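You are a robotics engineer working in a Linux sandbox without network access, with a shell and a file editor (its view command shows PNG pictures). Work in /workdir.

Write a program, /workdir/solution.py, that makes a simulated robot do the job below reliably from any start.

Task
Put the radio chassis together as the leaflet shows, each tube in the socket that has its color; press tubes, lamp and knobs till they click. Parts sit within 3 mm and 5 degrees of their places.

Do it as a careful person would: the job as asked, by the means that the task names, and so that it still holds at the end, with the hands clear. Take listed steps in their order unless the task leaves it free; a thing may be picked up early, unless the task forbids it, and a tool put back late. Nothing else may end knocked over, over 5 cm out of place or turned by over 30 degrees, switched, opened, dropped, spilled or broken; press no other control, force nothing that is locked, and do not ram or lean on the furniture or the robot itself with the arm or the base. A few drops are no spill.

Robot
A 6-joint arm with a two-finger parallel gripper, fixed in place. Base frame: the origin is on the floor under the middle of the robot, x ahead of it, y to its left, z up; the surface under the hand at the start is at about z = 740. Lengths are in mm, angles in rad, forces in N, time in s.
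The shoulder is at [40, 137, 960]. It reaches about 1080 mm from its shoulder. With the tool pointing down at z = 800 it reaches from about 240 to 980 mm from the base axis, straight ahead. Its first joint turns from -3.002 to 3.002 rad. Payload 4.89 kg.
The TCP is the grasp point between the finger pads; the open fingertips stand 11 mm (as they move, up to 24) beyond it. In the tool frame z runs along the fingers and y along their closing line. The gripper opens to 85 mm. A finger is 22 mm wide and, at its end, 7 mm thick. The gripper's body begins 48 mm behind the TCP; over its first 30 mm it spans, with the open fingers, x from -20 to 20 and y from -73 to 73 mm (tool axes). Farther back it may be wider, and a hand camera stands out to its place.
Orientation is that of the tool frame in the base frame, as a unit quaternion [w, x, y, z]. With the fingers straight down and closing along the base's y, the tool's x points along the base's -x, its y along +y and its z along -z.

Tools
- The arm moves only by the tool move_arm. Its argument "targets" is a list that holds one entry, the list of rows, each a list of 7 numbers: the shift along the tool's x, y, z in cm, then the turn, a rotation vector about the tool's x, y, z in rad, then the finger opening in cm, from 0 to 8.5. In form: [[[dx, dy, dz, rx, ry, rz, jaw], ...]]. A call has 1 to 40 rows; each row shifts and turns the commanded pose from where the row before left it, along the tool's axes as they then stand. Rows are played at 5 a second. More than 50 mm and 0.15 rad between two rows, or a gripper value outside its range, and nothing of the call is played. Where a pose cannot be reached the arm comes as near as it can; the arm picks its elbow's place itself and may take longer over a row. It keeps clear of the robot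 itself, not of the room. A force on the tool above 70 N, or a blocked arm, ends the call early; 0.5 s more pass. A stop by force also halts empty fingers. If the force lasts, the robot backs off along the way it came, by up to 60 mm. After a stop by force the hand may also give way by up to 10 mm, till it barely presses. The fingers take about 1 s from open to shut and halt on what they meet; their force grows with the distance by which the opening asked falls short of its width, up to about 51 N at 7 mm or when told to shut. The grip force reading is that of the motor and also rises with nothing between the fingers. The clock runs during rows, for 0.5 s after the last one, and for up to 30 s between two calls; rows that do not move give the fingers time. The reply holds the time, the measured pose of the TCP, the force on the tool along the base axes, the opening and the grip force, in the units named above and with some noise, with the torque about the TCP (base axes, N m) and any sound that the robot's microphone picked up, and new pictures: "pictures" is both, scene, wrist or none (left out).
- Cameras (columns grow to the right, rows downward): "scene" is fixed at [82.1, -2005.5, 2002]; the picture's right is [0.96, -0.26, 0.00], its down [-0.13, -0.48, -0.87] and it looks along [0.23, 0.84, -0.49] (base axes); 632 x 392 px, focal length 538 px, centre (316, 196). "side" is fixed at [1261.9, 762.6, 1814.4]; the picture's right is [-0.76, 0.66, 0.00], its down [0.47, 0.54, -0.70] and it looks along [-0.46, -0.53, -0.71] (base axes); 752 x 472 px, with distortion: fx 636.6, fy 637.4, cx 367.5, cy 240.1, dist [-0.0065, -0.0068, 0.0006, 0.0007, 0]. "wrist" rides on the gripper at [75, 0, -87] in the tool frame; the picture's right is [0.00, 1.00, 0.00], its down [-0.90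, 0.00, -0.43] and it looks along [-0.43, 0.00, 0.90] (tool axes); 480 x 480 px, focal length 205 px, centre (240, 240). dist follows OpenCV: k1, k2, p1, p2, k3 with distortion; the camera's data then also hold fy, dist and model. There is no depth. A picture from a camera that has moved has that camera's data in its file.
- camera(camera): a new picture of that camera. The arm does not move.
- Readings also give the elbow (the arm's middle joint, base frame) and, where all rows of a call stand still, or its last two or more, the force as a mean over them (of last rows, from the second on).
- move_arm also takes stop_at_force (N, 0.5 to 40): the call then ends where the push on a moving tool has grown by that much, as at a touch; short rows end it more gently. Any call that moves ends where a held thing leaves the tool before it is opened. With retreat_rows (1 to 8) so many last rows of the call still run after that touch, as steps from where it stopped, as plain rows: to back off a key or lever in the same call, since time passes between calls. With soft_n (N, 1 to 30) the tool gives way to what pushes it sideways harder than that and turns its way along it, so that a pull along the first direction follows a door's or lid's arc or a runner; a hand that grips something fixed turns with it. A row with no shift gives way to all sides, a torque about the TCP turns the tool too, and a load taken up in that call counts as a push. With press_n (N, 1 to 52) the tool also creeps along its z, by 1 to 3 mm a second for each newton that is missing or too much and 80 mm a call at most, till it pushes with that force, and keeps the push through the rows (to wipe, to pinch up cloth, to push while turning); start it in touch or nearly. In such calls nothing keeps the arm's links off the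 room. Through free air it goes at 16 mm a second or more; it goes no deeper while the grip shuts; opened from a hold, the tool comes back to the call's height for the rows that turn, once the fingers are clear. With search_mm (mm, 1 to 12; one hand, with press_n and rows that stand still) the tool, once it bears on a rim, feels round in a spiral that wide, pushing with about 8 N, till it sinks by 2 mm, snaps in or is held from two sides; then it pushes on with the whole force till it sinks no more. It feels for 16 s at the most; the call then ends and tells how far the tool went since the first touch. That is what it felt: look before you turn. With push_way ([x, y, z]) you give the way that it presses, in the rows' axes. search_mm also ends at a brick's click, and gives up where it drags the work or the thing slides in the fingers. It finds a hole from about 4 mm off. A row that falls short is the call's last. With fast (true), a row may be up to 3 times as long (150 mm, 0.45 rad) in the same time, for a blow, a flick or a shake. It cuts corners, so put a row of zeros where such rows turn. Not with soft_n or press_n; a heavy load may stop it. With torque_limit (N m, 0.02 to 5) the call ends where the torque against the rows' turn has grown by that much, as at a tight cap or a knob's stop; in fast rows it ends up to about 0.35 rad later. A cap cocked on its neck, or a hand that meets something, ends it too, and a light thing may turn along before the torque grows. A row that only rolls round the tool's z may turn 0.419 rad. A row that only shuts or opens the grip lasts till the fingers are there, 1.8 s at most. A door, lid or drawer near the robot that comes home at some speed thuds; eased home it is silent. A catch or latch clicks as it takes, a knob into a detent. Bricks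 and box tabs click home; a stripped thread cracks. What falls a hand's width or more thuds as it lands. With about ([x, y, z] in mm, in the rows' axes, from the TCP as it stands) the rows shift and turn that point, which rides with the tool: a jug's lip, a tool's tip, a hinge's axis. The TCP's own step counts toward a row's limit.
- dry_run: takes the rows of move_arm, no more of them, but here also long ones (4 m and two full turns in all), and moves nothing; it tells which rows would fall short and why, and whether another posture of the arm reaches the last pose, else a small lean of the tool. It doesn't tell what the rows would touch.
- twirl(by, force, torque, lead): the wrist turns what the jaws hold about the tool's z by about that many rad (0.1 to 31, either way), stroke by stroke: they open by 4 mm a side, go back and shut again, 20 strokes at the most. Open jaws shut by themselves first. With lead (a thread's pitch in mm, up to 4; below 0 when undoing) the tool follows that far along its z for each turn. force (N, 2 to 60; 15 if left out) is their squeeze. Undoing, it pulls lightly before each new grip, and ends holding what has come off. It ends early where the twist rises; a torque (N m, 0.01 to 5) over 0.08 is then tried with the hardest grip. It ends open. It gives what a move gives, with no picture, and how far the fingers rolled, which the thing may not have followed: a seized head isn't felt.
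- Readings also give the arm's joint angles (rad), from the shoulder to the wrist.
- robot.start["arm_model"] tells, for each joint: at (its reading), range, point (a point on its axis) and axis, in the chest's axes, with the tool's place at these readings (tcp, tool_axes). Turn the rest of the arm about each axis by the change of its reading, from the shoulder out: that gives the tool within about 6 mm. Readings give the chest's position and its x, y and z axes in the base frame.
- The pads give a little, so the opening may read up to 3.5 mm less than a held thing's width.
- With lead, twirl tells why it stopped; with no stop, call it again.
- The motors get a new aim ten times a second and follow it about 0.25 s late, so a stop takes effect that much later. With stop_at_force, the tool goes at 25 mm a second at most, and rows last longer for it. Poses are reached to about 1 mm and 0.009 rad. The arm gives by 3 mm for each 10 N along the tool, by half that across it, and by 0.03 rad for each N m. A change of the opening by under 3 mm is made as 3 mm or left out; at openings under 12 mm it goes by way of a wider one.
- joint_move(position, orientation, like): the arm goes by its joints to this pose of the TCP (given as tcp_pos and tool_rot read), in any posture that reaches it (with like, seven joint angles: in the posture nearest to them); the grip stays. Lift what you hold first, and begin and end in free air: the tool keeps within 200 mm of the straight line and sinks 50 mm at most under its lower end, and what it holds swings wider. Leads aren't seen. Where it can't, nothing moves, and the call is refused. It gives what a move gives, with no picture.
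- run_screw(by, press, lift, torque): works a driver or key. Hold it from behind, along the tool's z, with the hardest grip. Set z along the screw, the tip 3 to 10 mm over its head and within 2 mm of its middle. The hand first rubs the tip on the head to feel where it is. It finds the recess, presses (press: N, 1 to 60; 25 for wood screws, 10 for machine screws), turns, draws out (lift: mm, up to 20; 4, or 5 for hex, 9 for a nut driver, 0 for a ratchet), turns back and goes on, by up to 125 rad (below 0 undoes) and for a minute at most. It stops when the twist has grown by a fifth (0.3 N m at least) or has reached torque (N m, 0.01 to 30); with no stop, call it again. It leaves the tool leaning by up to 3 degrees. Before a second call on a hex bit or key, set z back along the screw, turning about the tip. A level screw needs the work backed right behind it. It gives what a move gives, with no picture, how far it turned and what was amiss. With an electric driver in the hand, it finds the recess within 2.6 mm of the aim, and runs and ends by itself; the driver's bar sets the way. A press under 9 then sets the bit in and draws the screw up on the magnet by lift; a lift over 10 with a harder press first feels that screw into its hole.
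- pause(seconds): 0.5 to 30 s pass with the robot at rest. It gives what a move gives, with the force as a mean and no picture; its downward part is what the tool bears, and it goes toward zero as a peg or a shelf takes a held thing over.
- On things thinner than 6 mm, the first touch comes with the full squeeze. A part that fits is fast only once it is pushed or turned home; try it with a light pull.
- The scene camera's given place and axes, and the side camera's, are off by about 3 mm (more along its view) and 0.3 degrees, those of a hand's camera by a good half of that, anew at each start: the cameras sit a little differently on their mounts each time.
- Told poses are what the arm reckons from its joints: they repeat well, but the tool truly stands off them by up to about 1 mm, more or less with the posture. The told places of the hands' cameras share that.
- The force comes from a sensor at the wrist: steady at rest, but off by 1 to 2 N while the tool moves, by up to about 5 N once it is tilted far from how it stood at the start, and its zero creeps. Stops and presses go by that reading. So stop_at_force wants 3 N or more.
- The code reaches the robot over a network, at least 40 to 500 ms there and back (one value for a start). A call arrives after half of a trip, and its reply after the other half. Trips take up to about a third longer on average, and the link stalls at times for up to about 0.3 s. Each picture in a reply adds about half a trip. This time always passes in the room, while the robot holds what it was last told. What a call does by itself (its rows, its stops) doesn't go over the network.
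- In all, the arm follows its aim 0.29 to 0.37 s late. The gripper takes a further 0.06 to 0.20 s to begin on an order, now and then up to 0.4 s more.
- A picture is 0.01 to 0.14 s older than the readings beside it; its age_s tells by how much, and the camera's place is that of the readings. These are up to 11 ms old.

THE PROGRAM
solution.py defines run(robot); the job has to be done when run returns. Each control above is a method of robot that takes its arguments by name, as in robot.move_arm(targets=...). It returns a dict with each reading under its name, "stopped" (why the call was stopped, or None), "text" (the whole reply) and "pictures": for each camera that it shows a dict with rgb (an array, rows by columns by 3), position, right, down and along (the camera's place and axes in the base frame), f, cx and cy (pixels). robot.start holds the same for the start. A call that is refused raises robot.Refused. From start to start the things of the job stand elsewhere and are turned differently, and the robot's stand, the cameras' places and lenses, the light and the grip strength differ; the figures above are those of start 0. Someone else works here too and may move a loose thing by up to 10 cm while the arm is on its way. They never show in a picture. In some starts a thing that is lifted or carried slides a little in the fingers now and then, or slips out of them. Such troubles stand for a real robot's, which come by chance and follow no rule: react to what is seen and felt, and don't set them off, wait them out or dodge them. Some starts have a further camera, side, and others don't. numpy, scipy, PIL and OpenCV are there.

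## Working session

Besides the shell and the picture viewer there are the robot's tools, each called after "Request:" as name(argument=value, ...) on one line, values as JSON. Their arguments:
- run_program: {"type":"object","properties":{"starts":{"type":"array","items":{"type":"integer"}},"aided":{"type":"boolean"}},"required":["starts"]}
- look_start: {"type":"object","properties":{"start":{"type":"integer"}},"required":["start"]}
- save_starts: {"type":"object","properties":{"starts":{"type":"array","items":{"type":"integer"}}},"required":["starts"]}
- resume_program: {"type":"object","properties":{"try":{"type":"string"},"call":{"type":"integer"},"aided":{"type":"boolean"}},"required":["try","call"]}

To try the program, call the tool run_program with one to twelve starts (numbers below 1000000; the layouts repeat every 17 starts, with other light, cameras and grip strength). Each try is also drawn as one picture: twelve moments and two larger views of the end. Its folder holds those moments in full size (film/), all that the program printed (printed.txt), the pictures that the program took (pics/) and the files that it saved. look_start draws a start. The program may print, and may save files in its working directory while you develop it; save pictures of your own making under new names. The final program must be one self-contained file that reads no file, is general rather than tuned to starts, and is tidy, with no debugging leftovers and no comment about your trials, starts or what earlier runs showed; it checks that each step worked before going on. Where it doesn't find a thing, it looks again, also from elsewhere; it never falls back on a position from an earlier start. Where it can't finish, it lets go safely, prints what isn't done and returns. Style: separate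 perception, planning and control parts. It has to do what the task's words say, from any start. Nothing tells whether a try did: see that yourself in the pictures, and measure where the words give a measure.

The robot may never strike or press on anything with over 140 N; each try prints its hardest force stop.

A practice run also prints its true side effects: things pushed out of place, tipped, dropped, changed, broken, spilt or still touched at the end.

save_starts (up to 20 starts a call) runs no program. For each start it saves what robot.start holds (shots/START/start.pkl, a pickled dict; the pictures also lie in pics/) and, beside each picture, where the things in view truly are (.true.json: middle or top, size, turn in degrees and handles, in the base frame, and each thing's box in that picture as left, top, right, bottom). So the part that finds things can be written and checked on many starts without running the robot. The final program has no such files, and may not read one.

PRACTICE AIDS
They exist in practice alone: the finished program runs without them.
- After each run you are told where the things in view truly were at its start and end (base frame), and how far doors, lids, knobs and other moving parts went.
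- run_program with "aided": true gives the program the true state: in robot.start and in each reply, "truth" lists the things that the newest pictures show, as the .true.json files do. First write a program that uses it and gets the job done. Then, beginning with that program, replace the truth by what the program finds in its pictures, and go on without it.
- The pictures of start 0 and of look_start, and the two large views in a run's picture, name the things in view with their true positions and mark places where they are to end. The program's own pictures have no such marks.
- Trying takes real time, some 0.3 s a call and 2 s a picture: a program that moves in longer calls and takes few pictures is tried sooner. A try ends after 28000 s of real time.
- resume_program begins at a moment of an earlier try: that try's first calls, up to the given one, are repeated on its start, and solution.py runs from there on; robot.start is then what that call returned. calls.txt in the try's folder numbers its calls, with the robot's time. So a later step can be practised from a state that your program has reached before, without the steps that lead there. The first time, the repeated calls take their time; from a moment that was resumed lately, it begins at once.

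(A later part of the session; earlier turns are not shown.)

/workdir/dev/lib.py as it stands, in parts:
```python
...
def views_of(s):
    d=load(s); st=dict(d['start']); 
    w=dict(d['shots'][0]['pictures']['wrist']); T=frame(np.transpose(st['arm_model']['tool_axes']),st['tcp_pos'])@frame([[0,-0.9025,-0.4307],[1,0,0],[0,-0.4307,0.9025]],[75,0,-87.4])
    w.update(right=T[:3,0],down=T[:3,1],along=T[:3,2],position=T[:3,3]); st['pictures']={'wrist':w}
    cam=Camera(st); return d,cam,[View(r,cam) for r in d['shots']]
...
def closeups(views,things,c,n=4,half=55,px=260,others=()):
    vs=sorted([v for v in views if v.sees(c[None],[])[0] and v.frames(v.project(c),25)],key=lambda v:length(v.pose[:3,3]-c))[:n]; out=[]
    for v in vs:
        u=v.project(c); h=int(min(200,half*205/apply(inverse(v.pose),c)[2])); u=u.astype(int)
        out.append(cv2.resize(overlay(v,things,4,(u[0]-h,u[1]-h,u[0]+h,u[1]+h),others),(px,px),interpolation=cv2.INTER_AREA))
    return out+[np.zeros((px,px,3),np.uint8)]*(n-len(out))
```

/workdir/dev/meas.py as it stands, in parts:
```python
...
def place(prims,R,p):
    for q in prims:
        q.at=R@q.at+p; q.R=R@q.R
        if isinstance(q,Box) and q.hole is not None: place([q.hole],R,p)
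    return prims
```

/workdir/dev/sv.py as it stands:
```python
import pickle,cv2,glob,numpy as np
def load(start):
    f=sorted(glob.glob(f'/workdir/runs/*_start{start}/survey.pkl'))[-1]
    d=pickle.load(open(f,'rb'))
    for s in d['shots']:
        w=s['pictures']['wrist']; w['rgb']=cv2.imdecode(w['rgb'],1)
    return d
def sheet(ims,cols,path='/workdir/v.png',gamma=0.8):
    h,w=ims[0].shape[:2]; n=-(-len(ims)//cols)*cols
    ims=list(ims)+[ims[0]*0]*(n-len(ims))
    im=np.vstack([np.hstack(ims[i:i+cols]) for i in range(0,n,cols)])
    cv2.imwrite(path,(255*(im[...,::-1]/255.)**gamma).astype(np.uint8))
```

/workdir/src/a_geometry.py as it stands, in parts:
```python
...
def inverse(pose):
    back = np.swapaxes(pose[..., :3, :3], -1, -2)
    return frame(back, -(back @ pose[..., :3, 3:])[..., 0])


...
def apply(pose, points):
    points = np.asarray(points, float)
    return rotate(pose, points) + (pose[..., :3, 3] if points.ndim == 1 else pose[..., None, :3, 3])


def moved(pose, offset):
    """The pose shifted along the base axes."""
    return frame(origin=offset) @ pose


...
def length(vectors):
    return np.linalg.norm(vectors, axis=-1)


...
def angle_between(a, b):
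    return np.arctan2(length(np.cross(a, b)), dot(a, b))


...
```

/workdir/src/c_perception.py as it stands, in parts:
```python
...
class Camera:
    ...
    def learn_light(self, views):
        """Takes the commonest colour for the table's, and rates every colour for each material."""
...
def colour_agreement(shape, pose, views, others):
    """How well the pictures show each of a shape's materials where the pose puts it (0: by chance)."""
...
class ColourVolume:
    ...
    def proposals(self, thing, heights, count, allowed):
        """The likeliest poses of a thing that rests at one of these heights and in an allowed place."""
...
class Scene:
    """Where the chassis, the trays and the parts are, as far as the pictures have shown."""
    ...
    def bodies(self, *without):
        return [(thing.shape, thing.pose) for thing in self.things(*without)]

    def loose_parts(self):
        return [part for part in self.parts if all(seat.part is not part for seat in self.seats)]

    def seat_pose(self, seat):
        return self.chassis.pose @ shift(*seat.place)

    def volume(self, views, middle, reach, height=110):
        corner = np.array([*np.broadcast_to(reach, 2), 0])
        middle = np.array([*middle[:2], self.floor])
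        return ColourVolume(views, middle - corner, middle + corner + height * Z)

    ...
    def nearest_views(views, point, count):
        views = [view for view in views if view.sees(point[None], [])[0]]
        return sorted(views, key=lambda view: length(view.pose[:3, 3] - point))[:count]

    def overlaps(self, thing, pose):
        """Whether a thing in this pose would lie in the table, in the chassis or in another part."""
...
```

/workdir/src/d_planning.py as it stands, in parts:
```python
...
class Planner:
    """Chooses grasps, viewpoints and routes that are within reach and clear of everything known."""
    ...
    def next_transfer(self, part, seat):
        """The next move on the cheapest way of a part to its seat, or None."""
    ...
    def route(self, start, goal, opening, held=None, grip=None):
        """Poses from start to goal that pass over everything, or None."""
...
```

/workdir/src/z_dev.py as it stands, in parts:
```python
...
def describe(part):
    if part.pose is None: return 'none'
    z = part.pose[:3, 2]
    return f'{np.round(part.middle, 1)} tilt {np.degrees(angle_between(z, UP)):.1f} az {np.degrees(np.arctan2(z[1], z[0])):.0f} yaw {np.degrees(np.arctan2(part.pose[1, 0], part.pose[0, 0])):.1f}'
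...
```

```bash
cd /workdir/dev && cat > t11.py <<'E'
from lib import *
import lib
LOG=[]; lib.report=LOG.append
S={**pickle.load(open('scenes0.pkl','rb')),**pickle.load(open('scenes1.pkl','rb'))}
def scene_of(s,V=None):
    st,mount,floor,poses=S[s]; d,cam,V=views_of(s); sc=Scene(st); sc.camera=cam; cam.mount=mount; sc.floor=floor; cam.learn_light(V[:18])
    for x,p in zip((sc.chassis,*sc.trays,*sc.parts),poses): x.pose=p
    return d,sc,V
if __name__=='__main__':
  ims=[]
  for a in sys.argv[1:]:
    s,name=a.split(':'); s=int(s); d,sc,V=scene_of(s)
    p=[x for x in sc.parts if name in x.name][0]; tr=[x for x in d['truth'] if name in x['name']][0]; c=np.array(tr['centre'])
    print(s,name,c,tr['tilt'],'found',describe(p))
    ims+=closeups(V,[(p.shape,p.pose)] if p.pose is not None else [],c,5,60,230,sc.bodies(p))
    p.pose=None
    vol=sc.volume(V,(730,-80),(350,680))
    def allowed(p):
        q=apply(inverse(sc.chassis.pose),p); return (q[...,0]<110)&((np.abs(q[...,0])>95)|(np.abs(q[...,1])>155))
    for k,pose in enumerate(vol.proposals(p,sc.floor+np.array((0,6)),30,allowed)):
        e=length(apply(pose,p.shape.middle)-c)
        if e<30:
            near=sc.nearest_views(V,apply(pose,p.shape.middle),5)
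            m=fit(p.shape,pose,near,sc.bodies(),(10,7,5,3,2,2),(6,6,6,.25,.25,.25))
            print('  ',k,'%.1f'%e,'tilt %.0f'%np.degrees(angle_between(pose[:3,2],UP)),'-> %.1f'%length(apply(m.pose,p.shape.middle)-c),'tilt %.0f'%np.degrees(angle_between(m.pose[:3,2],UP)),'sup %.2f'%m.support,m.count,'col %.2f'%colour_agreement(p.shape,m.pose,near,sc.bodies(p)),sc.overlaps(p,m.pose))
  sheet(ims,5)
E
OMP_NUM_THREADS=1 python t11.py 104:green 108:lamp 112:white 118:white 107:black 113:white
```

```text
104 green [685.  57. 779.] 0 found none
108 lamp [589. 273. 747.] 90 found none
   14 1.3 tilt 90 -> 1.0 tilt 90 sup 0.60 254 col 1.96 False
   17 2.6 tilt 90 -> 0.9 tilt 89 sup 0.60 255 col 1.97 False
   21 8.2 tilt 90 -> 10.1 tilt 89 sup 0.42 234 col 0.68 False
112 white [787. 292. 758.] 90 found none
   9 24.5 tilt 89 -> 23.1 tilt 81 sup 0.23 238 col 0.05 True
   15 27.8 tilt 89 -> 26.0 tilt 66 sup 0.14 301 col -0.13 True
   25 7.3 tilt 89 -> 0.4 tilt 91 sup 0.68 422 col 1.00 False
118 white [829. 190. 789.] 0 found [ 864.3 -683.4  794. ] tilt 34.1 az 109 yaw 1.5
107 black [892. 326. 762.] 98 found [889.  326.5 755.7] tilt 80.5 az 18 yaw 36.7
   9 17.7 tilt 89 -> 10.2 tilt 69 sup 0.41 199 col 1.02 True
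   10 20.5 tilt 89 -> 6.0 tilt 80 sup 0.36 268 col 0.84 False
   13 23.8 tilt 89 -> 6.9 tilt 80 sup 0.41 244 col 0.98 False
   26 24.0 tilt 89 -> 10.0 tilt 83 sup 0.24 336 col 0.74 False
113 white [685.  85. 789.] 0 found [685.6  81.9 780.9] tilt 2.2 az -65 yaw -15.2
   0 8.4 tilt 0 -> 8.7 tilt 2 sup 0.44 129 col 0.69 False
```

View /workdir/v.png

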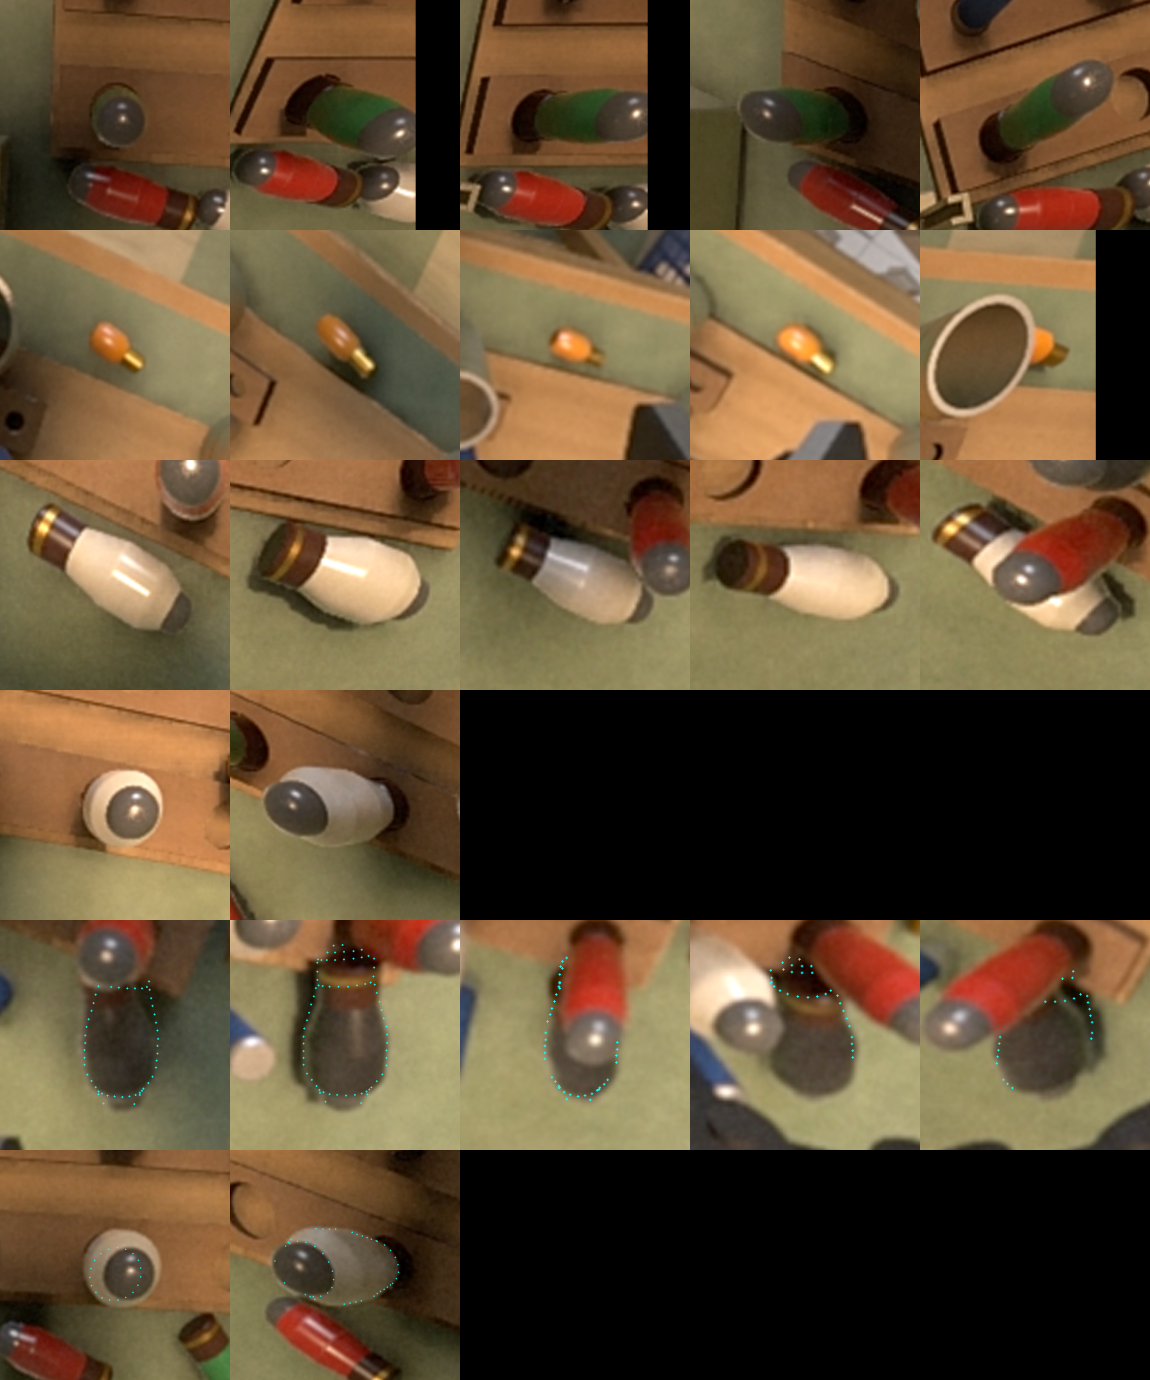

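```bash
cd /workdir/dev && cat > t12.py <<'E'
from t11 import *
def ang(t): return '%.0f'%np.degrees(np.arccos(-t[2,2]))
for s in STARTS[int(sys.argv[1])::2][:int(sys.argv[2])]:
    d,sc,V=scene_of(s); pl=Planner(sc,d['start']); t0=time.time(); out=[]
    for step in sc.steps:
        for seat in step:
            ps=[p for p in sc.loose_parts() if p.name==seat.name and p.pose is not None]
            if not ps: out.append(seat.name+':none'); continue
            p=ps[0]; txt=seat.name.replace(' tube','').replace(' ','')[:6]+':'
            for k in range(4):
                t=time.time(); tr=pl.next_transfer(p,seat)
                if tr is None: txt+='FAIL(tilt %.0f)'%np.degrees(np.arccos(p.pose[2,2])); break
                grip=inverse(p.pose)@tr.pick.tool
                r=pl.route(moved(tr.pick.tool,35*UP),moved(tr.place.tool,((seat.depth if tr.seat else 0)+14)*UP),tr.grasp.width,p,grip)
                txt+=f"{ang(tr.pick.tool)}>{ang(tr.place.tool)}{'' if tr.seat else 'S'}{'' if r is not None else '(noroute)'}[{tr.cost:.1f}]"
                p.pose=tr.place.tool@inverse(grip)
                if tr.seat: break
            p.pose=sc.seat_pose(seat); seat.part=p; out.append(txt)
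    print(s,s%17,'x%.0f'%sc.chassis.pose[0,3],'%.0fs'%(time.time()-t0),' '.join(out),flush=True)
E
export OMP_NUM_THREADS=1; (timeout 500 python t12.py 0 9 > o0.txt 2>&1 &) ; timeout 500 python t12.py 1 9 > o1.txt 2>&1; sleep 20; cat o0.txt o1.txt
```

```text
102 0 x784 38s capaci:0>0[0.0] coilca:0>0[0.0] coilca:1>0[0.0] green:2>0[0.0] red:1>1S[5.6]59>30[1.4] gold:13>75S[3.3]0>0[0.0] black:2>0[0.0] white:0>0[0.0] shield:14>0[0.1] shield:14>0[0.1] lamp:60>30[2.8] speake:1>0[0.1] dialpl:0>0[0.4] smallk:21>0[0.5] largek:0>0[0.3] smallk:21>0[0.4]
/workdir/dev/t12.py:2: RuntimeWarning: invalid value encountered in arccos
  def ang(t): return '%.0f'%np.degrees(np.arccos(-t[2,2]))
104 2 x780 24s capaci:0>0[0.0] coilca:0>0[0.0] coilca:0>0[0.0] green tube:none red:32>60S[3.7]nan>0[0.0] gold:0>0[0.0] black:0>0[0.0] white:45>45[2.2] shield:11>0[0.1] shield:0>0[0.1] lamp:59>30[2.1] speake:2>0[0.1] dialpl:FAIL(tilt 0) smallk:0>0[0.3] largek:20>0[0.6] smallk:0>0[0.3]
106 4 x857 20s capaci:0>0[0.0] coilca:0>0[0.0] coilca:0>0[0.0] green:14>75S[3.4]nan>0[0.0] red:0>0[0.0] gold:0>0[0.0] black:0>0[0.0] white:33>60S[3.1]nan>0[0.0] shield:0>0[0.1] shield:0>0[0.1] lamp:61>30[2.3] speake:1>0[0.1] dialpl:0>0[0.4] smallk:20>0[0.4] largek:19>0[0.3] smallk:17>0[0.4]
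108 6 x896 17s capaci:15>15[0.1] coilca:0>0[0.0] coilca:0>0[0.0] green:21>75S[4.3]nan>0[0.0] red:0>0[0.0] gold:13>75S[3.9]0>0[0.0] black:15>15[0.1] white:15>15[0.1] shield:0>0[0.1] shield:10>0[0.1] lamp:none speake:1>0[0.1] dialpl:0>0[0.4] smallk:0>0[0.3] largek:0>0[0.3] smallk:19>0[0.5]
110 8 x847 46s capaci:0>0[0.0] coilca:44>45[2.7] coilca:0>0[0.0] green:16>75S[3.8]nan>0[0.0] red:15>75S[3.3]nan>0[0.0] gold:1>0[0.0] black:62>30[2.4] white:34>60S[3.2]0>0[0.0] shield:0>0[0.1] shield:11>0[0.1] lamp:46>60[4.8] speake:1>0[0.1] dialpl:0>0[0.4] smallk:0>0[0.3] largek:12>0[0.3] smallk:17>0[0.4]
112 10 x822 37s capaci:0>0[0.0] coilca:0>0[0.0] coilca:0>0[0.0] green:0>0[0.0] red:0>0[0.0] gold:44>45[2.1] black:1>0[0.0] white tube:none shield:0>0[0.1] shield:13>0[0.1] lamp:15>0S[7.9]60>30[2.7] speake:1>0[0.1] dialpl:0>0[0.4] smallk:25>0[0.4] largek:0>0[0.3] smallk:0>0[0.3]
114 12 x818 30s capaci:0>0[0.0] coilca:0>0[0.0] coilca:0>0[0.0] green:21>75S[5.1]nan>0[0.0] red:0>0[0.0] gold:0>0[0.0] black:0>0[0.0] white:42>45[2.2] shield:14>0[0.1] shield:9>0[0.1] lamp:59>30[2.9] speake:2>0[0.1] dialpl:0>0[0.4] smallk:0>0[0.3] largek:16>0[0.3] smallk:0>0[0.3]
116 14 x795 43s capaci:0>0[0.0] coilca:30>60[3.5] coilca:0>0[0.0] green:46>45[3.3] red:12>75S[3.6]0>0[0.0] gold:20>75S[4.0]nan>0[0.0] black:0>0[0.0] white:0>0[0.0] shield:0>0[0.1] shield:0>0[0.1] lamp:2>15[0.6] speake:2>0[0.1] dialpl:FAIL(tilt 0) smallk:0>0[0.3] largek:0>0[0.3] smallk:0>0[0.3]
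118 16 x951 34s capaci:15>15[0.3] coilca:15>15[0.1] coilca:15>15[0.2] green:15>15[0.2] red:29>60[2.9] gold:28>60[3.8] black:30>30[0.6] white:55>30[0.7] shield:15>15[0.2] shield:15>15[0.2] lamp:18>60[5.2] speake:1>0[0.1] dialpl:0>0[0.4] smallk:21>0[0.4] largek:0>0[0.3] smallk:23>0[0.5]
103 1 x788 32s capaci:0>0[0.0] coilca:FAIL(tilt 89) coilca:0>0[0.0] green:2>0[0.0] red:0>0[0.0] gold:43>45[1.9] black:0>0[0.0] white:39>45[2.0] shield:0>0[0.1] shield:0>0[0.1] lamp:FAIL(tilt 90) speake:2>0[0.1] dialpl:0>0[0.4] smallk:22>0[0.4] largek:0>0[0.3] smallk:19>0[0.4]
122 3 x803 34s capaci:0>0[0.0] coilca:0>0[0.0] coilca:45>45[2.4] green:46>45[2.1] red:0>0[0.0] gold:0>0[0.0] black:1>0[0.0] white:6>1S[4.5]59>30[1.2] shield:11>0[0.1] shield:0>0[0.1] lamp:45>45[3.8] speake:57>70[4.8] dialpl:0>0[0.4] smallk:18>15[1.0] largek:18>0[0.3] smallk:18>0[0.4]
107 5 x947 41s capaci:15>15[0.2] coilca:1>0S[5.4]60>30[2.0] coilca:15>15[0.2] green:13>75S[3.5]15>15[0.2] red:15>15[0.2] gold:15>15[0.1] black:FAIL(tilt 81) white:13>15[0.4] shield:15>15[0.2] shield:15>15[0.2] lamp:FAIL(tilt 88) speake:2>0[0.1] dialpl:0>0[0.4] smallk:0>0[0.3] largek:0>0[0.3] smallk:0>0[0.3]
109 7 x898 34s capaci:15>15[0.1] coilca:0>0[0.0] coilca:0>0[0.0] green:2>0[0.1] red:0>0[0.0] gold:2>1S[5.5]59>30[1.4] black:15>15[0.1] white:21>75S[3.8]15>15[0.1] shield:0>0[0.1] shield:0>0[0.1] lamp:45>45[3.1] speake:1>0[0.1] dialpl:0>0[0.4] smallk:0>0[0.3] largek:14>0[0.3] smallk:21>0[0.4]
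111 9 x939 41s capaci:15>15[0.1] coilca:15>15[0.2] coilca:0>0[0.1] green:0>1S[5.0]59>30[1.5] red:31>60[3.6] gold:28>60[2.6] black:14>15[0.1] white:13>15[0.1] shield:15>15[0.2] shield:15>15[0.2] lamp:FAIL(tilt 89) speake:1>0[0.1] dialpl:0>0[0.4] smallk:0>0[0.3] largek:16>0[0.3] smallk:18>0[0.4]
113 11 x798 36s capaci:0>0[0.0] coilca:0>0[0.0] coilca:FAIL(tilt 89) green:30>60[3.0] red:20>75S[4.1]0>0[0.0] gold:0>0[0.0] black:2>0[0.0] white:2>0[0.0] shield:0>0[0.1] shield:0>0[0.1] lamp:47>45[3.5] speake:57>70[4.8] dialpl:0>0[0.4] smallk:0>0[0.3] largek:0>0[0.3] smallk:20>0[0.3]
115 13 x887 39s capaci:15>15[0.1] coilca:2>0S[5.4]60>30[2.0] coilca:0>0[0.0] green:7>1S[4.9]59>30[1.5] red:0>0[0.0] gold:0>0[0.0] black:15>15[0.1] white:46>45[1.8] shield:12>0[0.1] shield:0>0[0.1] lamp:FAIL(tilt 87) speake:1>0[0.1] dialpl:0>0[0.4] smallk:0>0[0.3] largek:0>0[0.4] smallk:0>0[0.3]
/workdir/dev/t12.py:2: RuntimeWarning: invalid value encountered in arccos
  def ang(t): return '%.0f'%np.degrees(np.arccos(-t[2,2]))
117 15 x770 48s capaci:0>0[0.0] coilca:2>0S[5.4]60>30[2.0] coilca:0>0[0.0] green:2>0[0.0] red:15>1S[5.6]59>30[1.4] gold:58>30[1.6] black:19>75S[3.4]nan>0[0.0] white:2>0[0.0] shield:0>0[0.1] shield:12>0[0.1] lamp:31>60[4.4] speake:2>0[0.1] dialpl:0>0[0.4] smallk:0>0[0.3] largek:0>0[0.3] smallk:15>0[0.4]
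```

```bash
cd /workdir/dev && cat > t13.py <<'E'
from t11 import *
ims=[]
for a in sys.argv[1:]:
    s,name=a.split(':'); s=int(s); d,sc,V=scene_of(s)
    p=min([x for x in sc.parts if name in x.name and x.pose is not None],key=lambda x:x.pose[2,2])
    print(s,name,describe(p),[np.round(apply(inverse(t.pose),p.middle)) for t in sc.trays])
    ims+=closeups(V,sc.bodies(),p.middle,2,90,280)
sheet(ims,4)
E
OMP_NUM_THREADS=1 python t13.py 103:can 113:can 103:lamp 107:lamp 111:lamp 115:lamp
```

```text
103 can [ 639.4 -607.6  753.5] tilt 89.0 az -64 yaw -43.6 [array([  32., -742.,   14.]), array([-30., 153.,  15.])]
113 can [ 627.7 -676.4  753.6] tilt 88.8 az -58 yaw -3.9 [array([  22., -767.,   14.]), array([  18., -172.,   15.])]
103 lamp [500.6  12.3 747.1] tilt 89.8 az -1 yaw -30.7 [array([-105., -122.,    7.]), array([ 109., -467.,    8.])]
107 lamp [820.5 366.6 747.6] tilt 88.1 az -175 yaw -133.5 [array([ 65., 127.,   8.]), array([ 59., 722.,   7.])]
111 lamp [668.9 211.8 752.3] tilt 89.3 az -44 yaw 37.4 [array([-87., -19.,  12.]), array([-91., 566.,  13.])]
115 lamp [589.8 179.3 747.6] tilt 86.5 az 76 yaw 113.6 [array([-116., -111.,    8.]), array([-106.,  497.,    9.])]
```

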